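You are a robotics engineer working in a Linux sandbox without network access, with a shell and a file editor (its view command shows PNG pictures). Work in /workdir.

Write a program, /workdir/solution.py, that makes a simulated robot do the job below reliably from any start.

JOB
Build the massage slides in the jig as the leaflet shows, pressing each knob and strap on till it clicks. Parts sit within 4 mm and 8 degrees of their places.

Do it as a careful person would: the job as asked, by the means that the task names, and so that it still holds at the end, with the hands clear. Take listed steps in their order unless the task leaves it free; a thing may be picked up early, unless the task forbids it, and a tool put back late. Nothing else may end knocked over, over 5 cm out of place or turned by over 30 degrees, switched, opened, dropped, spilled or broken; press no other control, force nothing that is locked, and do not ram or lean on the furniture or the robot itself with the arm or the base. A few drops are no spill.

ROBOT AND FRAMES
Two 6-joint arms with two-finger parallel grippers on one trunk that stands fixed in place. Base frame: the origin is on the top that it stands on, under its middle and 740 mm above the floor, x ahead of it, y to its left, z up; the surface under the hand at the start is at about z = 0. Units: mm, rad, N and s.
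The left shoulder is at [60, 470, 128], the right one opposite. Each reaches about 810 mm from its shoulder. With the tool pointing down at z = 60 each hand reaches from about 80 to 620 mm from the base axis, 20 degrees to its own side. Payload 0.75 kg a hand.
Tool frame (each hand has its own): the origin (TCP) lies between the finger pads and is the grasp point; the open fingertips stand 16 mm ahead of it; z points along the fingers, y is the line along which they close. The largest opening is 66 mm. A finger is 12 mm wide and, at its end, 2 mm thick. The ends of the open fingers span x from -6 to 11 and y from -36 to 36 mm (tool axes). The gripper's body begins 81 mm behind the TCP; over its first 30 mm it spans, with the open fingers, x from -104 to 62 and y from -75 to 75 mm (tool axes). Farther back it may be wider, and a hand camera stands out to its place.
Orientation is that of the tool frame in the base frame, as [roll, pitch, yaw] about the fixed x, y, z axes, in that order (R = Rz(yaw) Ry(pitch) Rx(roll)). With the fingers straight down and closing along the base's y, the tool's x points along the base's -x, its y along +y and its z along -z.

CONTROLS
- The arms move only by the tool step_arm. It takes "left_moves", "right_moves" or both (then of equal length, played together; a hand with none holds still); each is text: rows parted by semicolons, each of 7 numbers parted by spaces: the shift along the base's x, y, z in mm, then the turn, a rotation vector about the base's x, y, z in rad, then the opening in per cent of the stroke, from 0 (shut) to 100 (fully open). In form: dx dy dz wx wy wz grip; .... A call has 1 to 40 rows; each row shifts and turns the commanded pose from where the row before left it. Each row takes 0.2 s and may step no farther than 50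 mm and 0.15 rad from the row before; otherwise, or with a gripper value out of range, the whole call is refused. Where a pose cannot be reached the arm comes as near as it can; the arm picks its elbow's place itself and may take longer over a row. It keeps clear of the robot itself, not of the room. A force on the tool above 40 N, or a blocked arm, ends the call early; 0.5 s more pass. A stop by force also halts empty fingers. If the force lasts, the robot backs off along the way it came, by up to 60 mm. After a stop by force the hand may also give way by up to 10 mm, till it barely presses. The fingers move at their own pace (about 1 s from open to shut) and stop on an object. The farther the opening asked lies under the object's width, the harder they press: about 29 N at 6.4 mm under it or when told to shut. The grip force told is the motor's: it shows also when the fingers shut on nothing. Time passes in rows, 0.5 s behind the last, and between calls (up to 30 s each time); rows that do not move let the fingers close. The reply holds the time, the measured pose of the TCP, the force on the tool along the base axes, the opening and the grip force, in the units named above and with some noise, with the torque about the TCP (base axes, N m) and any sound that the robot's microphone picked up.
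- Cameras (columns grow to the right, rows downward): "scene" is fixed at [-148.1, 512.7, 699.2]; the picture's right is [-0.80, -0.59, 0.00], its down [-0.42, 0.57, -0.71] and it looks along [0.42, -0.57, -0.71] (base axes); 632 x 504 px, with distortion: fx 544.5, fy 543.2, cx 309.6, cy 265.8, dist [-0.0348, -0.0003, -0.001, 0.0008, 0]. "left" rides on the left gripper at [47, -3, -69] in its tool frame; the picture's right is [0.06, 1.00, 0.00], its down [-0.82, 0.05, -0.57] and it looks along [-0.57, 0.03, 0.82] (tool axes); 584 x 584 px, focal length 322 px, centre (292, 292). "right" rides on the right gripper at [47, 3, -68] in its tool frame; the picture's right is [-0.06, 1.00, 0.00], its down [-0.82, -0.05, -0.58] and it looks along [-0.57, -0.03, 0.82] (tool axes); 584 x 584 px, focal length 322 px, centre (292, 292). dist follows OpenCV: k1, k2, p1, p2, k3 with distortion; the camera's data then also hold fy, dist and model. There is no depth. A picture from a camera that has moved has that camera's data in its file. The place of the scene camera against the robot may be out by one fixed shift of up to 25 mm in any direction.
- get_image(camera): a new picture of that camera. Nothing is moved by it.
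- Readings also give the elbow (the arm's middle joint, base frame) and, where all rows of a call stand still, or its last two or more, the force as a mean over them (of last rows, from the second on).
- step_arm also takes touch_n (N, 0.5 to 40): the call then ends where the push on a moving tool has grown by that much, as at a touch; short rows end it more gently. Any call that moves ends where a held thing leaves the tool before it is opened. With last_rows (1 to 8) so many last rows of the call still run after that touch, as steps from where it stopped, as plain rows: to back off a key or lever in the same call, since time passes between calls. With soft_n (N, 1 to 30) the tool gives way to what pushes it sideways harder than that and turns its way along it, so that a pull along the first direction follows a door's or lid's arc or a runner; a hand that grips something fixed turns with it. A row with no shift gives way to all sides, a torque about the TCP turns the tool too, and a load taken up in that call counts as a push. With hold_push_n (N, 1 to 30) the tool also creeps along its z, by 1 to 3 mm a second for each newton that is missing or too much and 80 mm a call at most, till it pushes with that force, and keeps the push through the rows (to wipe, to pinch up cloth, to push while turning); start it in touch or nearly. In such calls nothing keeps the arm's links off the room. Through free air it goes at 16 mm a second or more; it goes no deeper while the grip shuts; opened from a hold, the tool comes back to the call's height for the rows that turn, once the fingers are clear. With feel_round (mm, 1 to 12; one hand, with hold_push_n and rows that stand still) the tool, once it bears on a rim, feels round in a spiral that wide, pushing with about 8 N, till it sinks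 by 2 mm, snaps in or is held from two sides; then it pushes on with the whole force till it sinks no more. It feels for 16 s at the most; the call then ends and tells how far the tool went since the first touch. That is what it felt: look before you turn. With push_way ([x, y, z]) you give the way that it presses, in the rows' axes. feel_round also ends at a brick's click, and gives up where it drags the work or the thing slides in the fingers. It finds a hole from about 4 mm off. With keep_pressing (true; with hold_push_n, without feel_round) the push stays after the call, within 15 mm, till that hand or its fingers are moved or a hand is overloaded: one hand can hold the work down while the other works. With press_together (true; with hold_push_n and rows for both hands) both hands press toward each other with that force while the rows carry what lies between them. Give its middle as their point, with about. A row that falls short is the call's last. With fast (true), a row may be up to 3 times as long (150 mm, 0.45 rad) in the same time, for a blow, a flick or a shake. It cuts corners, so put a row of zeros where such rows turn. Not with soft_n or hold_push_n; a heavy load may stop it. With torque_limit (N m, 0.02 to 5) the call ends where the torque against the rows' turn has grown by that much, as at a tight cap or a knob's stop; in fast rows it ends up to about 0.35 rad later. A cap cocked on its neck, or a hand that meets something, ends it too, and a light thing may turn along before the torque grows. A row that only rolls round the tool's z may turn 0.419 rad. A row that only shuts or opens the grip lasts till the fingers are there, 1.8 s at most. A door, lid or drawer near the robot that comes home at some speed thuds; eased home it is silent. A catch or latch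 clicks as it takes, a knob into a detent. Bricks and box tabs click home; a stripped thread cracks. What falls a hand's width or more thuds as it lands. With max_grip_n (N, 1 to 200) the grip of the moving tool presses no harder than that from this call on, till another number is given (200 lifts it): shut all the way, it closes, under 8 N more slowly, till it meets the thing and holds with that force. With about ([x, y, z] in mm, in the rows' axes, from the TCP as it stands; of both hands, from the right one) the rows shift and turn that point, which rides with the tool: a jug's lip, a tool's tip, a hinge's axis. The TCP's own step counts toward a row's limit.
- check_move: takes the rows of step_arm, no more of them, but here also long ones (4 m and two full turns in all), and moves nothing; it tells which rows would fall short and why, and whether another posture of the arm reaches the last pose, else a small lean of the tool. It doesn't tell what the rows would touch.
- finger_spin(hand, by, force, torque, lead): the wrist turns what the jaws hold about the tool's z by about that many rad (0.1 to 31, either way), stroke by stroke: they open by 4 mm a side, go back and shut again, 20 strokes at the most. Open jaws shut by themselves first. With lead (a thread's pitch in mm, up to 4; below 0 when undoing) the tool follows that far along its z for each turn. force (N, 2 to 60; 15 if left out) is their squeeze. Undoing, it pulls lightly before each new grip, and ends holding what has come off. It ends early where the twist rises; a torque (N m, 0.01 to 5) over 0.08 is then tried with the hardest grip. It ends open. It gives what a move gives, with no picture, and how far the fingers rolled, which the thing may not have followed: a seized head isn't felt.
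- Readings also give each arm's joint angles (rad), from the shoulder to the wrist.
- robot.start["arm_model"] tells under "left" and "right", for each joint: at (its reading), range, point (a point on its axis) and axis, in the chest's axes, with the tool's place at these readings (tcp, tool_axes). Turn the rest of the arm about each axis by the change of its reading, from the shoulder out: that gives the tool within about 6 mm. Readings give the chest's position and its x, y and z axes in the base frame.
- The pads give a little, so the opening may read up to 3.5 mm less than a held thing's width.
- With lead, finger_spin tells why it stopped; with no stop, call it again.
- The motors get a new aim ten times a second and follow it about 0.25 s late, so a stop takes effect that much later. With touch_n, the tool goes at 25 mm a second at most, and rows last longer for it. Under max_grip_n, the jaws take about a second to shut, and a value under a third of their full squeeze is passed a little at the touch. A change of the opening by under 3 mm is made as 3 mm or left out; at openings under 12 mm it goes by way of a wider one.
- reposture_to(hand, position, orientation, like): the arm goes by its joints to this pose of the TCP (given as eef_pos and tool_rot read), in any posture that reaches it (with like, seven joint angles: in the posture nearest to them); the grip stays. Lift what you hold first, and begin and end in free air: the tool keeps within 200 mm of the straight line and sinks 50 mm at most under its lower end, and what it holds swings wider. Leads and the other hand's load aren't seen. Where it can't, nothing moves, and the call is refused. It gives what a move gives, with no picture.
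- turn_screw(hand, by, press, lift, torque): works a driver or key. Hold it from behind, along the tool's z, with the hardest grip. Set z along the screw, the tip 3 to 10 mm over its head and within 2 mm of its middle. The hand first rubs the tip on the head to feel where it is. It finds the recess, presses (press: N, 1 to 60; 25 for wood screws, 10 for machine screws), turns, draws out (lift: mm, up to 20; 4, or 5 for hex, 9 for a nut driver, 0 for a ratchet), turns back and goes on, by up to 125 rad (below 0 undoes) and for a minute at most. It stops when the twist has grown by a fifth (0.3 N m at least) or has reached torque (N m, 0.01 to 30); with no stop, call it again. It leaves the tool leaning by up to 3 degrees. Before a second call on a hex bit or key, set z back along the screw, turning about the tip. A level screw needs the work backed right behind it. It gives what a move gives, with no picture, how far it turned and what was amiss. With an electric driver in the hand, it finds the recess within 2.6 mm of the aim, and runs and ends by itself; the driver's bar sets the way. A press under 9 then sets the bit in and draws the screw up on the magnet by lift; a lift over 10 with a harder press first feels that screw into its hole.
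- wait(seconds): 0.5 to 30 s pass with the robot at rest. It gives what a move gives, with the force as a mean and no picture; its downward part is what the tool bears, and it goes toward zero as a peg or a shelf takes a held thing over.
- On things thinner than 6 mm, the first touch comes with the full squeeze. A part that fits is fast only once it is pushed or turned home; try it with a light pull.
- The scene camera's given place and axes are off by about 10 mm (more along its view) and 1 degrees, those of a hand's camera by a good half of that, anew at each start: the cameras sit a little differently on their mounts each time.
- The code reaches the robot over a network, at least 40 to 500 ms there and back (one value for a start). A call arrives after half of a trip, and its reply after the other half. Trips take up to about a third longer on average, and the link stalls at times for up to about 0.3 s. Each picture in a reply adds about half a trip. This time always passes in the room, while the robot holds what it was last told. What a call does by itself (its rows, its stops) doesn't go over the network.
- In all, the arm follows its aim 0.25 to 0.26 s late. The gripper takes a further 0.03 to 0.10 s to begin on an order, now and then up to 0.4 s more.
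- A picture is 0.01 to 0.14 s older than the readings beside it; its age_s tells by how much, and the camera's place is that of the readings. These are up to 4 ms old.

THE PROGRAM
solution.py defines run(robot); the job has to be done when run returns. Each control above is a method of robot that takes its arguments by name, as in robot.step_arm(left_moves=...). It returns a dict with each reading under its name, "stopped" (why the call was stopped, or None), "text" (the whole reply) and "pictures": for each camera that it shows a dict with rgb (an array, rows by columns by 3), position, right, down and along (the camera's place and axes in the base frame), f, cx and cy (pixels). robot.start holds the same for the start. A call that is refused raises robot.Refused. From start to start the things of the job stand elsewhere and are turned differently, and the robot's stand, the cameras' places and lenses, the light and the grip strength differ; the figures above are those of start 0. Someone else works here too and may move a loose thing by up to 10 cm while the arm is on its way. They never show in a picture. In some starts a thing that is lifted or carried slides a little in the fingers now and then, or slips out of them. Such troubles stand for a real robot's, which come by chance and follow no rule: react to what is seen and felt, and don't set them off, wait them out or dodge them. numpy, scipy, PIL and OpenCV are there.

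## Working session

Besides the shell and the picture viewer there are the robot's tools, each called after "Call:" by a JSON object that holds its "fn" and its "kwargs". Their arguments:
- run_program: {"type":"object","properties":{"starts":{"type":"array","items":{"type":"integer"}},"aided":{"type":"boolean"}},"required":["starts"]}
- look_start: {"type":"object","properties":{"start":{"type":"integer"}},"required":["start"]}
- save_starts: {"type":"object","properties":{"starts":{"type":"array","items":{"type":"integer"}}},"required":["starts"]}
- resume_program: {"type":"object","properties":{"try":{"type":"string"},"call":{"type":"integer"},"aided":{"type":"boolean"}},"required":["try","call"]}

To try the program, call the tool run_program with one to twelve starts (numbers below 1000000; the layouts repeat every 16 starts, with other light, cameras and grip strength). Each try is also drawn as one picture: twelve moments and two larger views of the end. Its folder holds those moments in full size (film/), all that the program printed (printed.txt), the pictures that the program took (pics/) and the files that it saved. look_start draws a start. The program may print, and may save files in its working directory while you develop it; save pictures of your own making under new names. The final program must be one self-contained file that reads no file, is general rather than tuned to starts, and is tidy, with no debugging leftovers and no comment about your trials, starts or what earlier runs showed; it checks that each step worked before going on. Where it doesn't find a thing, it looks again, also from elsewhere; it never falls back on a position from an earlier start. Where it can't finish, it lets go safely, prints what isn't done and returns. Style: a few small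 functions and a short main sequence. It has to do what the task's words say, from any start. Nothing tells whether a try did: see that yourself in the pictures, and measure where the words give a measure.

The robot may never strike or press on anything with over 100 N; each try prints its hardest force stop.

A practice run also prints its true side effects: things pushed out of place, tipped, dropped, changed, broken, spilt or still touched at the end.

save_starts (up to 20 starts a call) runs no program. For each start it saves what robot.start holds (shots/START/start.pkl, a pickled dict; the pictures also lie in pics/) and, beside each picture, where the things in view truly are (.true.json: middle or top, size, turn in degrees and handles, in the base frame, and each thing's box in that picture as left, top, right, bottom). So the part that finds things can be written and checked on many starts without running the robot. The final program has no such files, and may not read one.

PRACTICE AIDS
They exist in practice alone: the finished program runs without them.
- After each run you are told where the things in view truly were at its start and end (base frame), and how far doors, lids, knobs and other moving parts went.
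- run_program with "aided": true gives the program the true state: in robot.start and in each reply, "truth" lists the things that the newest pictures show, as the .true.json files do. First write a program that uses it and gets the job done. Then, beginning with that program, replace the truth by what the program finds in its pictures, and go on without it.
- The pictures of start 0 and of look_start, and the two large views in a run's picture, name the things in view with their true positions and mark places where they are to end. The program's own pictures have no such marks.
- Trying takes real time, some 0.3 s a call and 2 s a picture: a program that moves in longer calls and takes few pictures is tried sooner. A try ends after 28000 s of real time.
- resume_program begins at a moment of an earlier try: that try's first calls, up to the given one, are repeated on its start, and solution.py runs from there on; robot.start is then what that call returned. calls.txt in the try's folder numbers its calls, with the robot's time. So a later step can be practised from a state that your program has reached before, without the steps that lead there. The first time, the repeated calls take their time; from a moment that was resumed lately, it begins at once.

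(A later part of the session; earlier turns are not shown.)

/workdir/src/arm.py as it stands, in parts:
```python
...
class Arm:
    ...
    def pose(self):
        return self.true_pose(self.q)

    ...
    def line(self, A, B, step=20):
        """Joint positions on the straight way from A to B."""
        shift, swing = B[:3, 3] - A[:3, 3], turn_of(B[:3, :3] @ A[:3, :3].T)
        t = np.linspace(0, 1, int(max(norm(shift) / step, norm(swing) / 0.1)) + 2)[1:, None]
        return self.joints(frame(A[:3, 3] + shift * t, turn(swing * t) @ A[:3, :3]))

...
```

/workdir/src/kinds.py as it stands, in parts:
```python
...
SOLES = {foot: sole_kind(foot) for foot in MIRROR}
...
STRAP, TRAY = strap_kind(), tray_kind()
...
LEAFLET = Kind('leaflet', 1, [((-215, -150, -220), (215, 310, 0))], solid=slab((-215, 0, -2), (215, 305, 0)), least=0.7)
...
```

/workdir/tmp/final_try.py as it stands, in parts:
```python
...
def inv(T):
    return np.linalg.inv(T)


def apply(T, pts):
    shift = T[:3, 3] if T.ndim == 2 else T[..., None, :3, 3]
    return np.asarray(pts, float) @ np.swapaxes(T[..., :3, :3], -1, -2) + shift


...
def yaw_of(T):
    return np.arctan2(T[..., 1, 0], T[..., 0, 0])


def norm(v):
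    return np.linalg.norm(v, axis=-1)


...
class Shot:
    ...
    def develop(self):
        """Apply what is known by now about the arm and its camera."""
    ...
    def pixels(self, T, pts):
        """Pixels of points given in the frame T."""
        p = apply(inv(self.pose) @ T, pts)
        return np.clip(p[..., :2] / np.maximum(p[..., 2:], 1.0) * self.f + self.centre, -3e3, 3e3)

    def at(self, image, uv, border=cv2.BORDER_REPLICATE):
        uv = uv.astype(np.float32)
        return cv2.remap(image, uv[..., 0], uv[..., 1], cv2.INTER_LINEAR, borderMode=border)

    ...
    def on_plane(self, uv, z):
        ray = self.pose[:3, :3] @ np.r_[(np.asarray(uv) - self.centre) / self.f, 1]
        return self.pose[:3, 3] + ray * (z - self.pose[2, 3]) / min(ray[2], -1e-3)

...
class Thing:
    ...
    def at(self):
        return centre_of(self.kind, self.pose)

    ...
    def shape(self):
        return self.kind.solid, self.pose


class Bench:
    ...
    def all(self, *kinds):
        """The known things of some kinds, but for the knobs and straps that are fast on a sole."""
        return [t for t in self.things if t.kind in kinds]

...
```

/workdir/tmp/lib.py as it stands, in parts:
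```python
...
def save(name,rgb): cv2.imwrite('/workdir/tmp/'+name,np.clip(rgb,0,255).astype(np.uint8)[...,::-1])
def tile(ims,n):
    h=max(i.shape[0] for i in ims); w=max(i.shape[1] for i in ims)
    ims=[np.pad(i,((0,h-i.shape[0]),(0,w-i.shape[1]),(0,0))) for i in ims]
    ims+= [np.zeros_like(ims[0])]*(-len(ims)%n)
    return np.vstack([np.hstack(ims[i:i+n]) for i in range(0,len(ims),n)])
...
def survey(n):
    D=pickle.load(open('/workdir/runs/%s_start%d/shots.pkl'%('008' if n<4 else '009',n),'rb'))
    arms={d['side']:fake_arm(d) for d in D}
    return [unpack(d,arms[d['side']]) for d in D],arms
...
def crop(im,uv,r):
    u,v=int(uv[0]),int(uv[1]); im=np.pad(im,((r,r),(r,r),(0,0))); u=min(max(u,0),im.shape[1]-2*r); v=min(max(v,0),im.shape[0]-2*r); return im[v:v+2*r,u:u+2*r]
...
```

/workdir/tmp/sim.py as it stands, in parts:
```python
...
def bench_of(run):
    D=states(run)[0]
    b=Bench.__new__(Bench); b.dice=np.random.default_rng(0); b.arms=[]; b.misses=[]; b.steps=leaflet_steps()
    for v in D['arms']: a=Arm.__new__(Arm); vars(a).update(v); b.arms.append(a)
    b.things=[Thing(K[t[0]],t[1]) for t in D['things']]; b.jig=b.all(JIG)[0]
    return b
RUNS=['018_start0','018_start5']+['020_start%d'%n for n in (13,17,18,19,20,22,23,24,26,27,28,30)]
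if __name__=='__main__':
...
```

```bash
cd /workdir; python3 - <<'E'
import cv2,numpy as np
ims=[cv2.imread(f'shots/{s}/pics/000_scene.png') for s in (6,2,0,14)]
h=min(i.shape[0] for i in ims); w=min(i.shape[1] for i in ims)
ims=[i[:h,:w] for i in ims]
cv2.imwrite('tmp/m.png',np.vstack([np.hstack(ims[:2]),np.hstack(ims[2:])]))
E
cat tmp/lib.py | head -80; cat src/kinds.py
```

```text
import sys,pickle,json,glob,time
def LOG(*a): pass
def KEEP(*a,**k): pass
def JOINTS(*a): pass
def near_truth(t): return None
for _p in ('kin','vis','models','arm','kinds','calib','plan','world','work'): exec(open('/workdir/src/%s.py'%_p).read())
np.set_printoptions(suppress=True,linewidth=200,precision=2)
def loadpic(path):
    p=json.load(open(path.replace('.png','.json'))); p['rgb']=cv2.imread(path)[...,::-1].copy(); return p
def save(name,rgb): cv2.imwrite('/workdir/tmp/'+name,np.clip(rgb,0,255).astype(np.uint8)[...,::-1])
def tile(ims,n):
    h=max(i.shape[0] for i in ims); w=max(i.shape[1] for i in ims)
    ims=[np.pad(i,((0,h-i.shape[0]),(0,w-i.shape[1]),(0,0))) for i in ims]
    ims+= [np.zeros_like(ims[0])]*(-len(ims)%n)
    return np.vstack([np.hstack(ims[i:i+n]) for i in range(0,len(ims),n)])
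def fake_arm(d):
    a=Arm.__new__(Arm); a.side=d['side']; a.errors=d['errors'].copy(); a.mount=d['mount']; a.white=d['white']; a.opening=d['opening']; a.sag=np.zeros(6); a.sightings=[]; return a
def unpack(d,arm=None):
    a=arm or fake_arm(d); a.opening=d['opening']
    s=Shot(dict(rgb=d['rgb'],f=322.1,cx=292.,cy=292.),a,d['q']); s.truth=d['truth']; s.n=d['n']; s.side=d['side']; s.d=d
    return s
def survey(n):
    D=pickle.load(open('/workdir/runs/%s_start%d/shots.pkl'%('008' if n<4 else '009',n),'rb'))
    arms={d['side']:fake_arm(d) for d in D}
    return [unpack(d,arms[d['side']]) for d in D],arms
def mosaic(shots,xr=(-50,800),yr=(-900,900),s=0.8,z=5):
    xs=np.arange(xr[1],xr[0],-1/s); ys=np.arange(yr[1],yr[0],-1/s)
    Y,X=np.meshgrid(ys,xs); P=np.stack([X,Y,0*X+z],-1)
    out=np.zeros(X.shape+(3,)); best=np.full(X.shape,1e9)
    for sh in shots:
        uv=sh.pixels(np.eye(4),P); ok=sh.at(sh.free,uv,cv2.BORDER_CONSTANT)>0
        d=np.linalg.norm(P-sh.pose[:3,3],axis=-1); ok&=(d<best)&(apply(inv(sh.pose),P)[...,2]>10)
        out[ok]=sh.at(sh.rgb,uv)[ok]; best[ok]=d[ok]
    return out.clip(0,255)
def draw(shot,T,marks,im=None,c=(0,255,0),k=1):
    im=cv2.resize(shot.rgb.clip(0,255).astype(np.uint8),None,fx=k,fy=k,interpolation=cv2.INTER_CUBIC) if im is None else im
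    for m in marks(shot,T):
        if len(m[0]):
            for u in (shot.pixels(T,m[0])+.5)*k-.5: cv2.circle(im,tuple((u*4).round().astype(int).tolist()),2,c,-1,cv2.LINE_AA,2)
    return im
def crop(im,uv,r):
    u,v=int(uv[0]),int(uv[1]); im=np.pad(im,((r,r),(r,r),(0,0))); u=min(max(u,0),im.shape[1]-2*r); v=min(max(v,0),im.shape[0]-2*r); return im[v:v+2*r,u:u+2*r]
def calibrated(n,verbose=False):
    S,arms=survey(n); best=(0,None); F=[]
    for i,s in enumerate(S):
        sc,T=search([s],JIG_PROBES,(330,0),520,np.radians(np.arange(-120,-59,5)),5)[0]
        if sc>.2:
            f=fit(s,raised(T,10),jig_marks,[15,15,15,.06,.06,.06],(10,10,6,4,3,2)); F.append(f); best=max(best,(sc,i,f.pose))
    for f in F:
        if norm(f.pose[:2,3]-best[2][:2,3])<150: note(f)
    jig=calibrate(arms.values(),best[2])
    for s in S: s.develop()
    return S,arms,jig
def load(run,name='shots.pkl'):
    D=pickle.load(open(glob.glob('/workdir/runs/%s/'%run)[0]+name,'rb')); return [unpack(d) for d in D]
KINDS={k.name:k for k in [*SOLES.values(),*KNOBS.values(),STRAP,JIG,TRAY]}
def kept(run,test=lambda d:True):
    f=open(glob.glob('/workdir/runs/%s/'%run)[0]+'kept.pkl','rb'); out=[]
    while True:
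        try: d=pickle.load(f)
        except Exception: return out
        if test(d):
            d['rgb']=cv2.imdecode(d['jpg'],1); s=unpack(d); s.kind=KINDS[d['kind']]; s.T=d['pose']; s.tag=d['tag']; s.masked=copy(s); s.masked.free=cv2.imdecode(d['free'],0); out.append(s)

def marks_of(s):
    if s.d.get('squash') is None or s.d['squash'][0] is None: return s.kind.marks
    sc=np.ones(4); k=s.d['opening']/s.d['squash'][1]; sc[s.d['squash'][0]]=max(.47,k) if k<.85 else 1
    return lambda shot,T: [(p*sc[:3],t*sc[:3],*l) for p,t,*l in s.kind.marks(shot,T*sc)]
def draw_found(s,T,marks,k=1):
    im=cv2.resize(s.rgb.clip(0,255).astype(np.uint8),None,fx=k,fy=k,interpolation=cv2.INTER_CUBIC)
    for m in marks(s.masked,T):
        if not len(m[0]): continue
        pts,goal,n,ok=find_marks(s.masked,T,*m,2)
        if not len(pts): continue
        uv=s.pixels(T,pts); z=apply(inv(s.pose)@T,pts)[:,2]; good=ok&(abs(((goal-uv)*n).sum(1))<np.maximum(1.2,.7*s.f/z))
        for u,g in zip((uv+.5)*k-.5,good): cv2.circle(im,tuple((u*4).round().astype(int).tolist()),4,(0,255,0) if g else (255,0,255),-1,cv2.LINE_AA,2)
    return im
def states(run):
    f=open(glob.glob('/workdir/runs/%s/'%run)[0]+'states.pkl','rb'); D=[]
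    while True:


# A Rest holds poses in which a loose part may lie on a level, the pattern that they show, and the turns to try.
Rest = namedtuple('Rest', 'poses probes yaws')

# A Grip is a tool pose in the part's frame, with the width held, the opening to come with, a cost, the axis along
# which the part is squashed by it (if any), whether the part can be put in its place by it, and the cosine of the
# largest angle by which the tool may lean in it.
Grip = namedtuple('Grip', 'pose width opening cost squashes final steep', defaults=(None, True, 0.5))

# A Kind tells how many of a thing there are, what room it takes (blocks; balls when it is carried), how it looks
# (solid, marks, rests; the grid to search on, the share of marks that must agree, how far a fit may tilt it) and how
# it is handled (symmetries, grips, the heights over its place from which to look, and that at which it enters).
Kind = namedtuple('Kind', 'name count blocks balls solid marks rests cell least sway symmetries grips hovers entry',
                  defaults=(None,) * 11)


def turns(count, span=2 * np.pi):
    return np.arange(count) * span / count


def fingertips_at(point, R):
    return frame(point, R) @ frame((-2.5, 0, -16))


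def slab(low, high):
    middle, half = np.add(low, high) / 2, np.subtract(high, low) / 2
    levels = (0, low[2]), (1, low[2]), (1, high[2]), (0, high[2])
    return Solid([box_loop(*middle[:2], half[:2] * size, z) for size, z in levels])


def sole_grips(foot):
    """Across the waist; the grips that lean far serve only to move a sole on the table."""
    def across(x, y, z, way, lean):
        return fingertips_at((x * MIRROR[foot], y, z + 5 * abs(lean)), tool_down(way * np.pi / 2, lean))

    return ([Grip(across(0.5, -42, -12, way, lean), 57.5, FULL_OPENING, 6 * abs(lean) + 0.5 * (way < 0), X)
             for way, lean in product((1, -1), (0, -0.25, -0.5))]
            + [Grip(across(0.7, -30, -14, way, lean), 60, FULL_OPENING, 1 + 3 * abs(lean), X, False)
               for way, lean in product((1, -1), (-0.65, -0.35, 0.3, 0.55))])


def sole_kind(foot):
    slots = joined([along_loop(box_loop(s * SLOT_X, SLOT_Y, SLOT_HALF), 2.5) for s in (-1, 1)])
    rings = joined([circle(x * MIRROR[foot], y, RING_RADIUS[colour]) for x, y, colour in PEGS])
    lines = joined([along_loop(sole_loop(foot), 3), rings])
    edge = along_loop(sole_loop(foot, 2.7, -1), 3)

    def marks(shot, T, rough=False):
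        if rough:
            return [(*far_side(shot, T, *edge), WARM, False), (*slots, DARK, False)]
        return [(*lines, BRIGHT, True), (*slots, DARK, False)]

    pattern = (sole_loop(foot, -4), 2), (sole_loop(foot, 14), -2), (slots[0] * (0.97, 1, 1), -0.5), (rings[0], 0.5)
    probes = [('tan', moved(pts, z=SOLE_HEIGHT), weight) for pts, weight in pattern]
    balls = [(x, y, -10, r) for x, y, r in ((0, -105, 16), (-18, -85, 13), (18, -85, 13), (0, -30, 13), (-33, 25, 13),
                                            (33, 25, 13), (-33, 75, 13), (33, 75, 13), (0, 108, 13))]
    solid = Solid([sole_loop(foot, 2.8, z) * (width, 1, 1)
                   for width, z in ((0, 0), (1, 0), (1, -SOLE_HEIGHT), (0, -SOLE_HEIGHT))])
    return Kind(foot + ' sole', 1, SOLE_BLOCKS, balls, solid, marks,
                [Rest([frame((0, 0, SOLE_HEIGHT))], probes, turns(72))], cell=4, least=0.7, sway=0.1,
                symmetries=frame()[None], grips=sole_grips(foot), hovers=(70, 14), entry=7)


def knob_grips(radius):
    """From above; the grips from the side and from below serve to stand a fallen knob up."""
    width, opening = 2 * radius, 2 * radius + 13
    others = ((-0.92, 6, 0), (0.62, 5.5, 0), (np.pi / 2, 5.5, 4), (-np.pi / 2, 5.5, 4),
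              (np.pi - 0.92, 6, 2), (np.pi + 0.62, 6, 2), (np.pi, 8, 0))
    return ([Grip(fingertips_at((0, 0, 3.2 + 5 * abs(lean)), tool_down(0, lean)), width, opening, 25 * lean ** 2)
             for lean in (0, -0.2, -0.4)]
            + [Grip(fingertips_at((0, 0, z), tool_down(0, lean)) @ frame((0, 0, deep)), width, opening, 1, final=False)
               for lean, z, deep in others])


def knob_kind(colour, count, radius, height):
    dome = np.linspace(0, np.pi / 2, 5)
    profile = [(0, 0), (radius - 0.8, 0), (radius, 0.8),
               *zip(radius * np.cos(dome) ** 1.1, height * (0.63 + 0.37 * np.sin(dome) ** 1.1))]
    solid = Solid([moved(circle(0, 0, r, 20)[0], z=z) for r, z in profile], radius / 8)
    hole, around = circle(0, 0, 2.8, 80)

    def marks(shot, T, rough=False):
        """The outline, and the hole if it shows. Seen steeply, a coloured wall mirrors the ground at its foot."""
        steepness = (inv(T) @ shot.pose)[2, 3] / norm(shot.pose[:3, 3] - T[:3, 3])
        pts, tangents = solid.contour(shot, T)
        shows = (pts[:, 2] > 2) | (steepness < 0.925 or colour == 'white')
        outline = [(pts[shows], tangents[shows], ANY_CHANGE, False)]
        return outline + [(hole, -around, DARK, False)] if steepness < -0.4 else outline

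    probes = [(colour, moved(circle(0, 0, 0.55 * radius)[0], z=0.8 * height), 1),
              (colour, moved(circle(0, 0, radius + 6)[0], z=0.5 * height), -1)]
    on_its_side = frame((0, 0, radius), rot(Z, turns(12)) @ rot(Y, np.pi / 2)) @ frame((0, 0, -height / 2))
    rest = Rest([frame(), frame((0, 0, height), rot(X, np.pi)), *on_its_side], probes, [0])
    return Kind(colour + ' knob', count, [((1 - radius, 1 - radius, 0), (radius - 1, radius - 1, height))],
                [(0, 0, height / 2, radius)], solid, marks, [rest], cell=2, least=0.7 if colour == 'white' else 0.55,
                sway=1e-4, symmetries=frame(R=rot(Z, turns(24))), grips=knob_grips(radius), hovers=(28, 12), entry=7)


# A strap as it stands in a sole: its tabs reach down from the origin, which lies in the sole's top face.
TAB_LENGTH, STRAP_HALF, STRAP_TOP = 13.0, 25.8, 56.0
ARCH = np.array([(37.3, 0), (37.0, 12.9), (36.0, 23.0), (34.1, 31.3), (31.4, 37.8), (28.2, 43.1), (24.4, 47.0),
                 (20.3, 49.9), (15.3, 52.0), (9.1, 53.3), (0, 53.7)])
ARCH = np.vstack([ARCH, ARCH[-2::-1] * (-1, 1)])
ALONG_ARCH = np.gradient(ARCH, axis=0)
OUT_OF_ARCH = ALONG_ARCH[:, ::-1] * (1, -1) / norm(ALONG_ARCH)[:, None]


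def strap_solid():
    tab = [(36.5, z, 1, 0, thick, wide)
           for z, thick, wide in ((-13, 0, 0), (-13, 1.6, 19), (-11.5, 1.9, 19.35), (0, 1.9, 19.35))]
    cuts = (tab + [(*p, *n, 2.3, STRAP_HALF) for p, n in zip(ARCH, OUT_OF_ARCH)]
            + [(-x, z, -1, 0, thick, wide) for x, z, _, _, thick, wide in tab[::-1]])
    corners = (1, 1), (1, -1), (-1, -1), (-1, 1)
    return Solid([[(x + i * thick * nx, j * wide, z + i * thick * nz) for i, j in corners]
                  for x, z, nx, nz, thick, wide in cuts])


def strap_rests():
    """A strap lies on its edge, stands on its tabs, or rests on its back."""
    def wall(grow, y):
        legs = [(s * (36.5 + grow), z) for s in (-1, 1) for z in (-10, -4, 6)]
        return np.insert(np.vstack([ARCH + grow * OUT_OF_ARCH, legs]), 1, y, axis=1)

    def across(x, z):
        return np.array([(s * x, y, z) for s in (-1, 1) for y in np.linspace(-20, 20, 7)])

    mouth = np.array([(x, 0, z) for x in (-15, 0, 15) for z in (-25, -10, 5, 20)])
    on_edge = ([(wall(0, y), 1) for y in (-20, 0, 22)] + [(wall(16, y), -0.8) for y in (-26, 26)]
               + [(moved(mouth, y=y), -0.5) for y in (-26, 26)])
    upright = ([(across(x, z), 1) for x, z in ((36, -6), (36, 25), (22, 50), (7, 54))]
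               + [(along_loop(box_loop(0, 0, (55, 42), z), 10)[0], -1.5) for z in (-13, 50)])
    return [Rest([T], [('dark', apply(T, pts), weight) for pts, weight in pattern], yaws) for T, pattern, yaws in (
        (frame((0, 22, STRAP_HALF), rot(X, np.pi / 2)), on_edge, turns(36)),
        (frame((0, 0, TAB_LENGTH)), upright, turns(18, np.pi)),
        (frame((0, 0, STRAP_TOP), rot(X, np.pi)), upright, turns(18, np.pi)))]


def strap_grips():
    """Across its top to put it in; by its wall to move it while it lies, and by a leg to stand it up."""
    grips = [Grip(fingertips_at((0, 0, 44 + 5 * abs(lean)), tool_down(0, lean)), 2 * STRAP_HALF, FULL_OPENING,
                  12 * lean ** 2, Y) for lean in (0, -0.2, -0.4)]
    edge_on = rot(X, -np.pi / 2)
    for i, way, lean in product((1, 3, 6, 10, 14, 17, 19), (1, -1), (0, -0.35, -0.7)):
        along = np.arctan2(-ALONG_ARCH[i, 1] * way, ALONG_ARCH[i, 0] * way)
        pose = fingertips_at((ARCH[i, 0], 18, ARCH[i, 1]), edge_on @ tool_down(along, lean)) @ frame((0, 0, 7))
        grips.append(Grip(pose, 4.6, 30, 1 + 2 * abs(lean), final=False, steep=0.7))
    for (way, z), side, lean in product(((-1, 2), (1, 12)), (-1, 1), (-0.9, -0.75, 0.6, 0.75)):
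        R = edge_on @ tool_down(way * np.sign(lean) * np.pi / 2, lean)
        grips.append(Grip(fingertips_at((37.1 * side, 11, z), R), 4.6, 24, 1, final=False))
    return grips


def strap_kind():
    solid = strap_solid()
    balls = [(x, y, z, 12) for x, z in ((-33, -1), (33, -1), (-23, 40), (23, 40)) for y in (-14, 14)]
    return Kind('strap', 2, [((-40, -26, -TAB_LENGTH), (40, 26, STRAP_TOP))], balls, solid,
                lambda shot, T, rough=False: [(*solid.contour(shot, T), DARK, False)], strap_rests(), cell=3,
                least=0.87, sway=0.015, symmetries=frame(R=rot(Z, turns(2))), grips=strap_grips(), hovers=(32, 18),
                entry=TAB_LENGTH)


def tray_kind(half=(108, 61), floor=4.0):
    probes = [('tray', along_loop(box_loop(0, 0, np.add(half, grow), floor), 6)[0], weight)
              for grow, weight in ((-9, 1), (9, -1))]
    edge = along_loop(box_loop(0, 0, half, 2), 5)
    corners = box_loop(0, 0, np.subtract(half, 1))
    blocks = [((-half[0], -half[1], -floor), (*half, 0))]
    blocks += [np.sort(ends, 0) + ((-1, -1, 0), (1, 1, 3)) for ends in zip(corners, np.roll(corners, 1, 0))]
    return Kind('tray', 2, blocks, solid=slab(*blocks[0]),
                marks=lambda shot, T, rough=False: [(*far_side(shot, T, *edge), DARK, False)],
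                rests=[Rest([frame((0, 0, floor))], probes, turns(36, np.pi))], cell=5, least=0.5, sway=1e-4)


SOLES = {foot: sole_kind(foot) for foot in MIRROR}
KNOBS = {'red': knob_kind('red', 6, 11.8, 16.3), 'green': knob_kind('green', 6, 9.85, 14.6),
         'white': knob_kind('white', 4, 8.15, 14.1)}
STRAP, TRAY = strap_kind(), tray_kind()
PARTS = [*SOLES.values(), *KNOBS.values(), STRAP]
JIG = Kind('jig', 1, JIG_BLOCKS, marks=jig_marks, cell=5, least=0.6)
LEAFLET = Kind('leaflet', 1, [((-215, -150, -220), (215, 310, 0))], solid=slab((-215, 0, -2), (215, 305, 0)), least=0.7)
SLOTS = [slab((x - SLOT_HALF[0], SLOT_Y - SLOT_HALF[1], -1), (x + SLOT_HALF[0], SLOT_Y + SLOT_HALF[1], 0))
         for x in (-SLOT_X, SLOT_X)]
ARM_FOOT = Solid([moved(circle(0, 0, r, 8)[0], z=z)
                  for r, z in ((0, 0), (115, 0), (115, 25), (70, 30), (70, 150), (0, 150))])


def is_knob(kind):
    return kind in KNOBS.values()


def is_sole(kind):
    return kind in SOLES.values()


# ---------------------------------------------------------------- seeing parts, lying or held

def refit(shot, kind, T, shift=8.0):
    """The pose of a resting part that is thought to lie about at T."""
    reach = float(np.clip(shift * shot.f / norm(shot.pose[:3, 3] - T[:3, 3]), 4, 25))
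    spin, rise = 0.1, 2 + 60 * kind.sway if kind.sway > 1e-3 else 0.2
    rough = fit(shot, T, lambda s, P: kind.marks(s, P, True), (shift, shift, min(rise, 1.5), 1e-3, 1e-3, spin),
                (reach, reach, reach / 2, 4))
    return fit(shot, rough.pose, kind.marks, (shift, shift, rise, kind.sway, kind.sway, spin), (5, 4, 3, 2))


def agrees(found, kind):
    return found.share > kind.least and found.count > 25


def likelihood(found):
    """A fit's merit against others in the same place: many marks tell of a hole; in doubt, a part is upright."""
    return found.share + max(0, found.count - 90) / 100 + 0.05 * (found.pose[2, 2] > 0.5)


def centre_of(kind, T):
    return apply(T, np.mean(kind.blocks[0], 0))


def candidates(shot, kind, near, spread, level, count, least):
    """Places where a picture may show a part of that kind on a level; for each, the poses that it may have."""
    for rest in kind.rests:
        probes = [(tone, moved(pts, z=level), weight) for tone, pts, weight in rest.probes]
        for score, T in search([shot], probes, near, spread, rest.yaws, kind.cell, count):
            if score > least:
                yield raised(T, level) @ rest.poses


def spot(shot, kind, near, spread, level=0.0):
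    """Fits of the parts of a kind that a picture shows around a place, the best first."""
    found = [max((refit(shot, kind, T) for T in poses), key=likelihood)
             for poses in candidates(shot, kind, near, spread, level, kind.count, 0.4)]
    return sorted((f for f in found if agrees(f, kind)), key=likelihood, reverse=True)


def spot_propped(shot, kind, near, spread):
    """Fits of a sole or strap that lies askew on other things, each begun from many scattered poses."""
    def loose_fit(T, reaches):
        return fit(shot, T, kind.marks, (10, 10, 10, 0.15, 0.15, 0.1), reaches)

    size, found = np.max(kind.blocks), []
    x = np.random.default_rng(0).normal(size=(40, 6)) * (size / 12, size / 12, 3, 9 / size, 9 / size, 0.05)
    x[1::2, 5] += np.pi * (kind is not STRAP)
    for T, in candidates(shot, kind, near, spread, 12, 2, 0.3):
        centre = centre_of(kind, T)
        starts = frame(centre + x[:, :3], rot(Z, x[:, 5]) @ turn(x[:, 3:] * (1, 1, 0))) @ frame(-centre) @ T
        best = max((loose_fit(S, (16, 12, 10, 8, 6, 5, 4, 3, 2)) for S in starts), key=likelihood)
        found.append(loose_fit(best.pose, (8, 6, 5, 4, 3, 2)))
    return [f for f in found if agrees(f, kind)]


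PADS = frame((2.5, 0, 11))
SHIFTS = [frame(p) for p in ((0, 0, 0), (5, 0, 0), (-5, 0, 0), (0, 0, 5))]
PIVOTS = [PADS @ frame(R=rot(Y, a)) @ inv(PADS) for a in np.arange(-7, 8) * 0.07]


def fit_held(view, kind, grip, held, leeway, reaches):
    """How well a part that sits about at `held` in the tool frame fits a picture, and where it sits by that fit."""
    def marks(shot, T):
        return [(pts * scale[:3], tangents * scale[:3], *look) for pts, tangents, *look in kind.marks(shot, T * scale)]

    scale = np.ones(4)
    if grip.squashes is not None and view.opening < 0.85 * grip.width:
        scale[grip.squashes] = max(0.47, view.opening / grip.width)
    found = fit(view, view.tool @ held, marks, leeway, reaches, view.tool[:3, :3])
    inside = kind.solid.mask(view, found.pose * scale) * view.free > 0
    fill = ((view.tone('tan') > 0) == is_sole(kind))[inside].sum() / (inside.sum() + 1)
    enough = min(1, found.count / (22 if is_knob(kind) else 50))
    return found.share * min(1, fill / 0.9) ** 3 * enough, inv(view.tool) @ found.pose


def spot_held(view, kind, grip, held, measured):
    """The best such fit of a part that may have slid in the fingers. A knob's depth in them is measured only once."""
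    leeway, slides, good = (3, 3, 2.5, 0.08, 0.08, 0.08), [a @ b for a, b in product(SHIFTS, PIVOTS)], 0.92
    first = leeway, (16, 12, 8, 6, 5, 4, 3, 2, 2)[2 * measured:]
    if is_knob(kind):
        leeway, slides, good = (3, 1.5, 2.5, 1e-4, 1e-4, 1e-4), SHIFTS, 0.68
        first = ((3, 1.5, 0.03, 1e-4, 1e-4, 1e-4), (4, 3, 2)) if measured else (leeway, first[1])
    merit, pose = fit_held(view, kind, grip, held, *first)
    if merit > good and grip.final:
        return merit, pose
    other = max((fit_held(view, kind, grip, slide @ held, leeway, (20, 16, 12, 8, 5, 4, 3, 2)) for slide in slides),
                key=lambda f: f[0])
    LOG('  slid?', merit, other[0])
    return other if other[0] > merit + 0.08 else (merit, pose)
```

View /workdir/tmp/m.png

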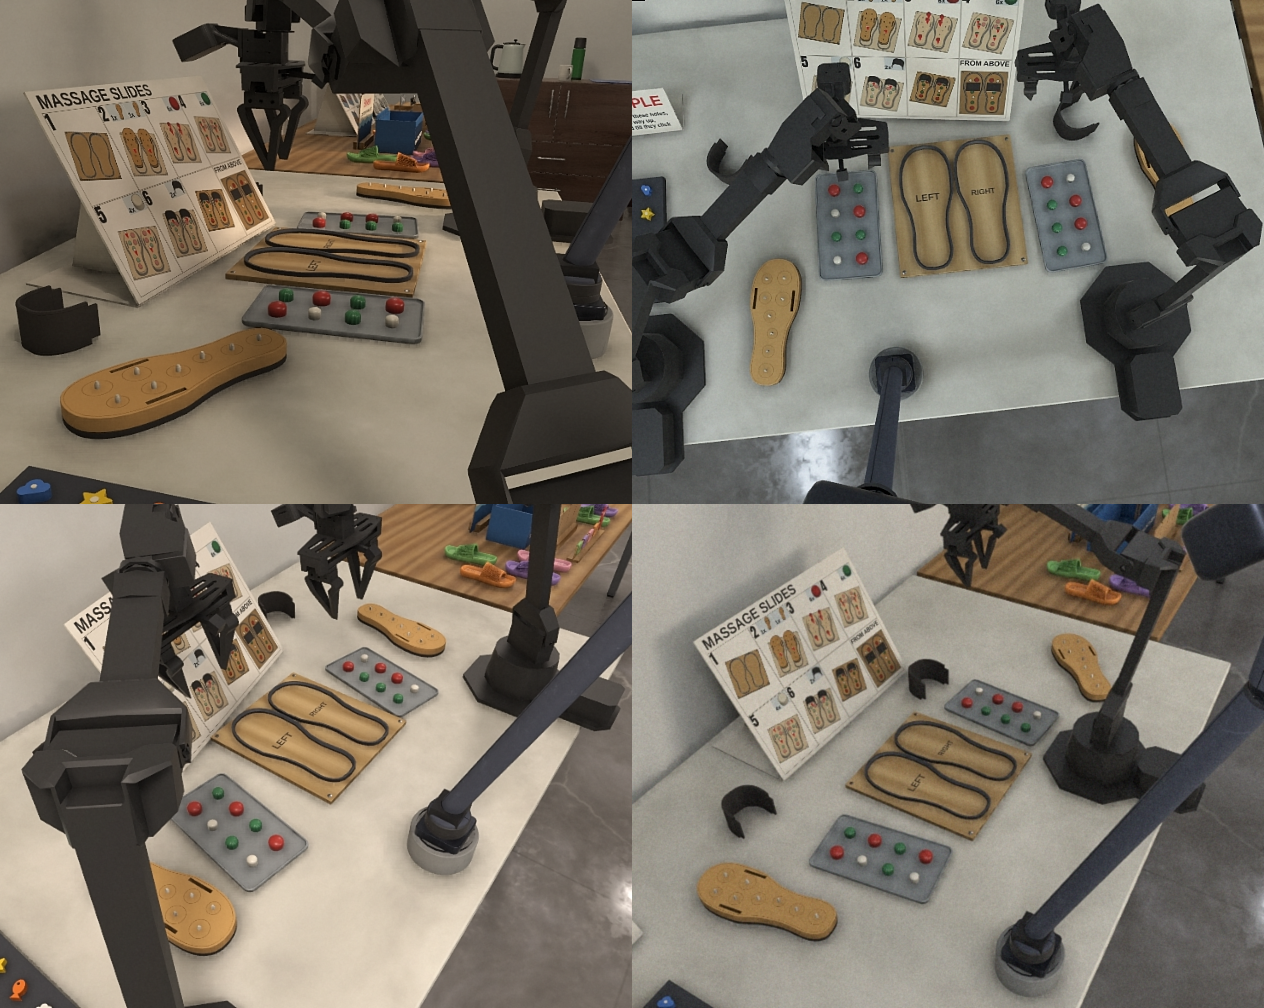

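```bash
cd /workdir/tmp; cat > t32.py <<'E'
from lib import *
import itertools
RUNS={0:'018_start0',5:'018_start5',13:'020_start13',1:'020_start17',2:'020_start18',3:'020_start19',4:'020_start20',6:'020_start22',7:'020_start23',8:'020_start24',10:'020_start26',11:'020_start27',12:'020_start28',14:'020_start30',9:'028_start105',15:'028_start105'}
from sim import bench_of
ims=[]
for n in range(16):
    S,arms=survey(n)
    b=bench_of(RUNS[n]); j=b.jig.at; yj=j[1]
    print(n,j.round(),np.degrees(yaw_of(b.jig.pose)).round(1),[ (t.kind.name[:5],(t.at-(0,yj,0))[:2].round().astype(int).tolist()) for t in b.all(STRAP,*SOLES.values(),LEAFLET)])
    c=np.array([590,yj+600,40.])
    def sc(s):
        uv=s.pixels(np.eye(4),c[None])[0]; z=apply(inv(s.pose),c)[2]
        return norm(uv-(292,230)) if z>0 else 1e9
    s=min(S,key=sc); im=s.rgb.clip(0,255).astype(np.uint8).copy()
    lo,hi=np.array([500,yj+505,0]),np.array([700,yj+720,120])
    P=np.array(list(itertools.product(*zip(lo,hi))))
    for a,bb in itertools.combinations(P,2):
        if (a!=bb).sum()==1:
            uv=s.pixels(np.eye(4),np.linspace(a,bb,2)); cv2.line(im,tuple(uv[0].astype(int).tolist()),tuple(uv[1].astype(int).tolist()),(0,255,0),1)
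    cv2.putText(im,str(n),(10,40),0,1.2,(255,0,255),2)
    ims.append(cv2.resize(im[:440],None,fx=.65,fy=.65,interpolation=cv2.INTER_AREA))
save('m.png',tile(ims,4))
E
python3 t32.py
```

```text
0 [ 318. -105.    5.] -91.3 [('leafl', [602, 44]), ('right', [345, -403]), ('left ', [277, 412]), ('strap', [628, -295]), ('strap', [610, 327])]
1 [320. -52.   5.] -90.2 [('leafl', [690, -62]), ('right', [243, -433]), ('left ', [261, 436]), ('strap', [478, -198]), ('strap', [567, 232])]
2 [ 326. -147.    5.] -89.5 [('leafl', [647, 68]), ('right', [342, -429]), ('left ', [129, 376]), ('strap', [478, -254]), ('strap', [449, 441])]
3 [ 313. -102.    5.] -90.4 [('leafl', [648, 26]), ('right', [423, -447]), ('left ', [200, 393]), ('strap', [512, -285]), ('strap', [550, 308])]
4 [ 315. -101.    5.] -89.9 [('leafl', [688, 69]), ('right', [398, -478]), ('left ', [261, 391]), ('strap', [477, 213]), ('strap', [439, -165])]
5 [ 324. -294.    5.] -89.1 [('leafl', [678, 15]), ('right', [227, -440]), ('left ', [294, 390]), ('strap', [514, -317]), ('strap', [547, 353])]
6 [ 327. -201.    5.] -89.7 [('leafl', [638, 18]), ('right', [254, -447]), ('left ', [393, 418]), ('strap', [594, -276]), ('strap', [577, 367])]
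7 [316. -97.   5.] -89.9 [('leafl', [654, -42]), ('right', [329, -453]), ('left ', [256, 425]), ('strap', [558, -330]), ('strap', [543, 277])]
8 [322. -95.   5.] -88.6 [('leafl', [677, 46]), ('right', [379, -463]), ('left ', [509, 389]), ('strap', [502, -259]), ('strap', [432, 195])]
9 [321.  -1.   5.] -90.1 [('leafl', [691, 32]), ('right', [273, -389]), ('left ', [352, 450]), ('strap', [485, 265]), ('strap', [589, -293])]
10 [ 326. -110.    5.] -91.7 [('leafl', [612, 34]), ('right', [339, -359]), ('left ', [247, 425]), ('strap', [473, 329]), ('strap', [595, -301])]
11 [ 323. -100.    5.] -90.4 [('leafl', [657, 46]), ('right', [330, -488]), ('left ', [237, 392]), ('strap', [464, 339]), ('strap', [589, -256])]
12 [ 320. -202.    5.] -90.3 [('leafl', [628, -67]), ('right', [182, -400]), ('left ', [328, 430]), ('strap', [485, -387]), ('strap', [564, 297])]
13 [ 324. -199.    5.] -90.0 [('leafl', [701, -20]), ('right', [377, -416]), ('left ', [182, 399]), ('strap', [409, 391]), ('strap', [495, 38])]
14 [ 315. -301.    5.] -89.9 [('leafl', [685, -58]), ('right', [205, -449]), ('left ', [414, 407]), ('strap', [477, -217]), ('strap', [556, 279])]
15 [321.  -1.   5.] -90.1 [('leafl', [691, 32]), ('right', [273, -389]), ('left ', [352, 450]), ('strap', [485, 265]), ('strap', [589, -293])]
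```

View /workdir/tmp/m.png

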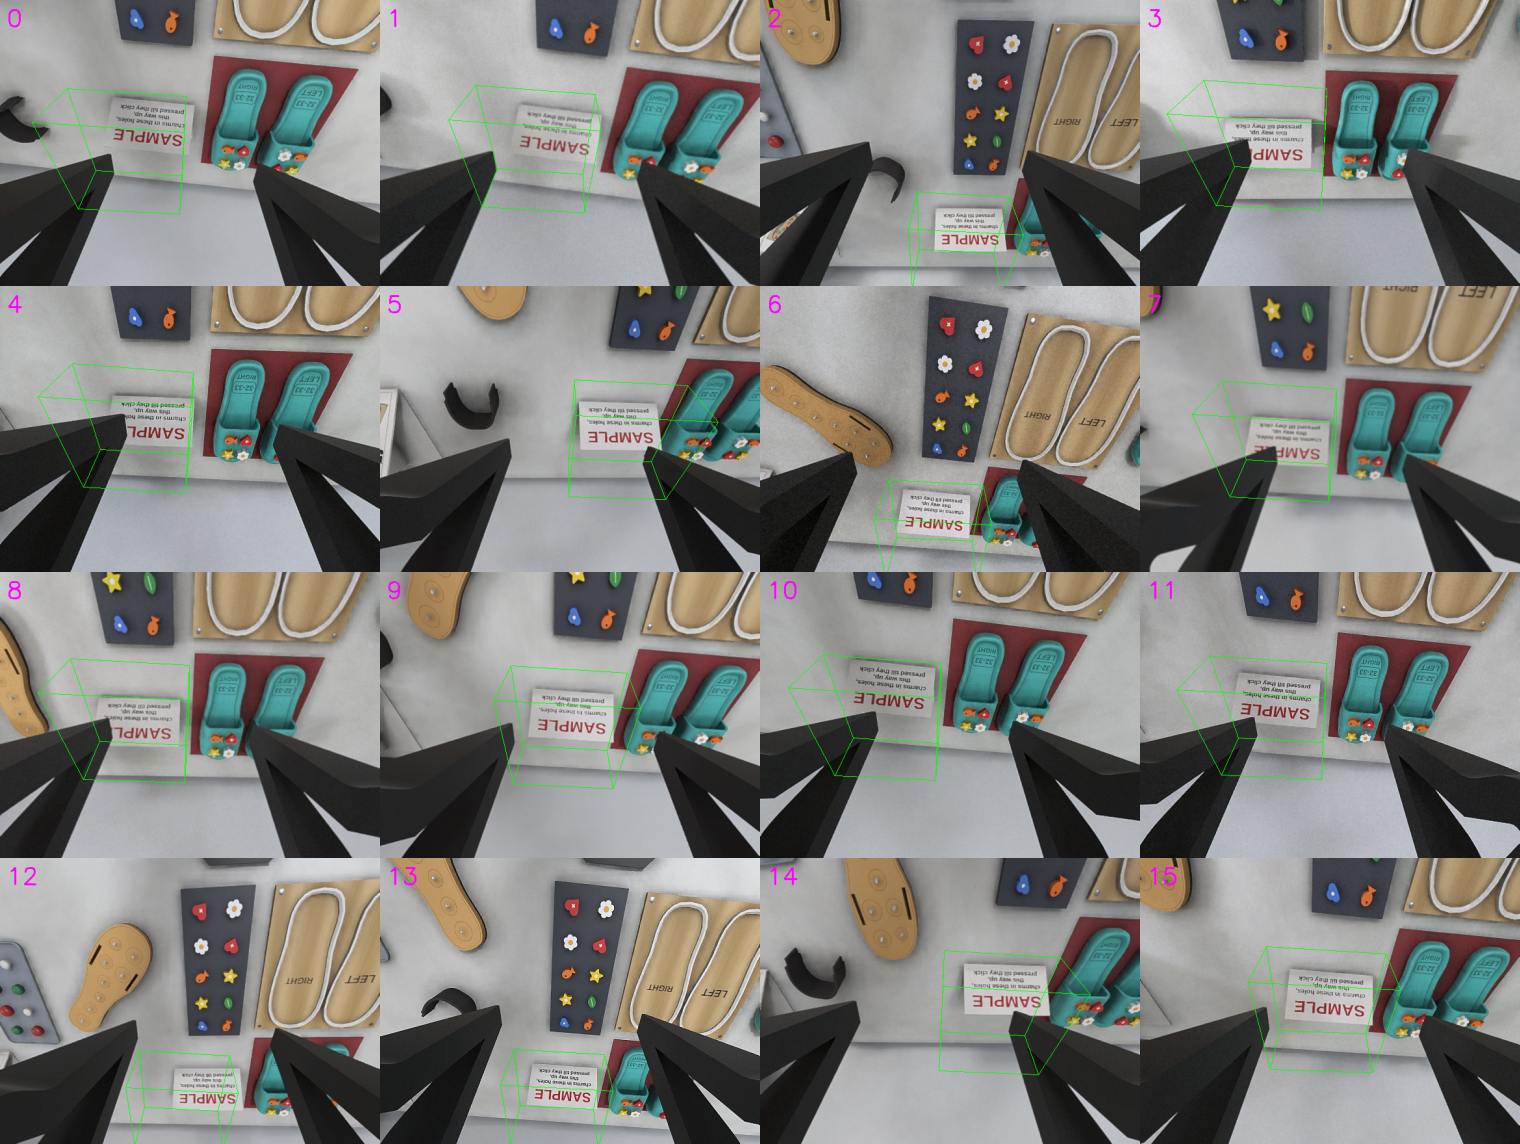

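```bash
cd /workdir/tmp; cat > t33.py <<'E'
from sim import *
n=int(sys.argv[1]); run={5:'018_start5',13:'020_start13',0:'018_start0'}[n]
S,arms=survey(n); b=bench_of(run); yj=b.jig.at[1]
for a in b.arms:
    arms[a.side].errors=a.errors.copy(); arms[a.side].mount=a.mount; arms[a.side].stated_mount=a.stated_mount
for s in S: s.develop()
c=np.array([590,yj+610,40.]); ims=[]; keep=[]
for i,s in enumerate(S):
    uv=s.pixels(np.eye(4),c[None])[0]; z=apply(inv(s.pose),c)[2]
    if z>0 and (uv>30).all() and (uv<554).all():
        im=crop(s.rgb.clip(0,255).astype(np.uint8),uv,110); im=cv2.resize(im,None,fx=3,fy=3,interpolation=cv2.INTER_CUBIC)
        cv2.putText(im,'%d o=%d,%d'%(i,int(uv[0])-110,int(uv[1])-110),(10,30),0,.8,(255,0,255),2); ims.append(im); print(i,s.pose[:3,3].round(),uv.round())
save('m.png',tile(ims,2)); print(yj)
E
python3 t33.py 5
```

```text
0 [114. 681. 409.] [ 64. 392.]
1 [243. 651. 406.] [ 49. 345.]
2 [329. 613. 393.] [ 41. 239.]
3 [333. 195. 389.] [350. 227.]
4 [252. 163. 400.] [355. 332.]
5 [120. 194. 404.] [328. 381.]
6 [205. 418. 407.] [198. 362.]
-294.08106517616886
```

View /workdir/tmp/m.png

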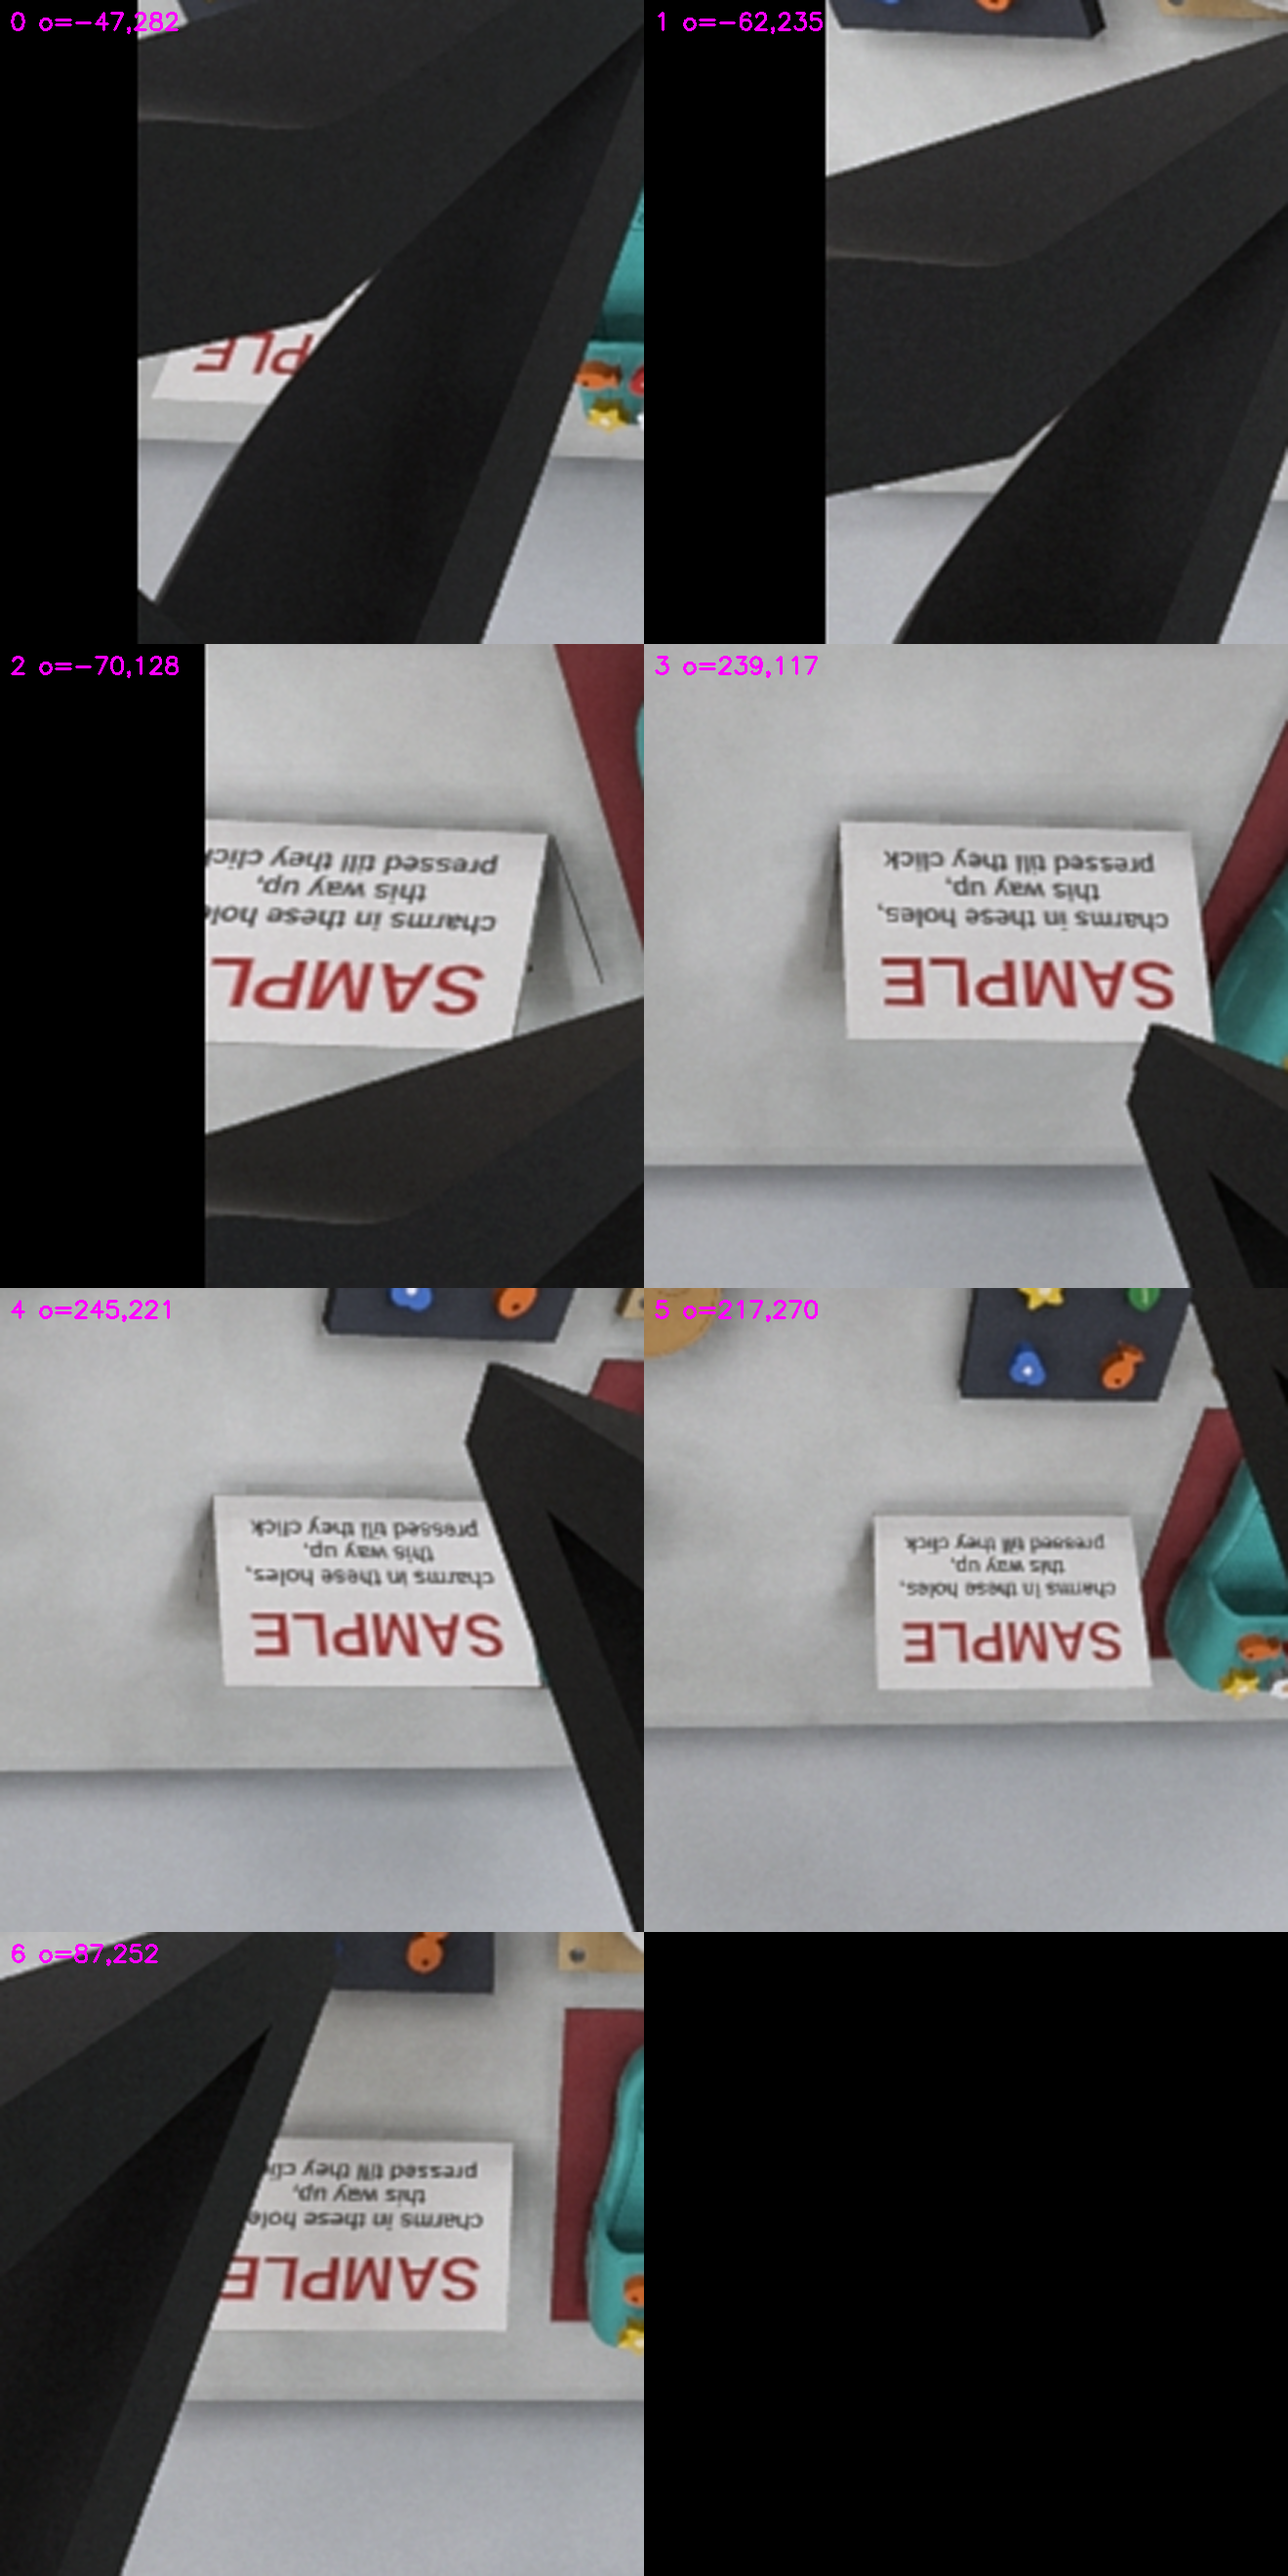

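```bash
cd /workdir/tmp; cat >> t33.py <<'E'
O={0:(-47,282,0,0),2:(-70,128,0,644),3:(239,117,644,644),4:(245,221,0,1288),5:(217,270,644,1288),6:(87,252,0,1932)}
def px(i,u,v): o=O[i]; return np.array([o[0]+(u-o[2])/2.927,o[1]+(v-o[3])/2.927])
C={'foot near':[(3,840,823),(5,874,1515),(4,214,1496)],'foot far':[(3,1190,832),(5,1131,1515),(6,513,2143),(2,549,835)],
'top near':[(3,847,1038),(5,878,1689),(4,223,1685),(0,152,398)],'top far':[(3,1216,1042),(5,1152,1686),(4,540,1686),(6,506,2330)]}
for k,obs in C.items():
    r=optimize.least_squares(lambda p:np.concatenate([S[i].pixels(np.eye(4),p[None])[0]-px(i,u,v) for i,u,v in obs]),c)
    print(k,(r.x-(0,yj,0)).round(),abs(r.fun).max().round(1))
for i,u,v in ((3,800,1166),(4,100,1770),(5,800,1724),(6,400,2400)): print('table back',S[i].on_plane(px(i,u,v),0).round())
print('rack',S[5].on_plane(px(5,962,1398),10).round()-(0,yj,0))
E
python3 t33.py 5 | tail -9
```

```text
foot near [540. 549.   7.] 0.4
foot far [538. 709.   6.] 0.5
top near [590. 549.  93.] 1.5
top far [588. 710.  92.] 0.8
table back [775. 256.   0.]
table back [776. 210.   0.]
table back [775. 219.   0.]
table back [771. 344.   0.]
rack [444.   589.08  10.  ]
```

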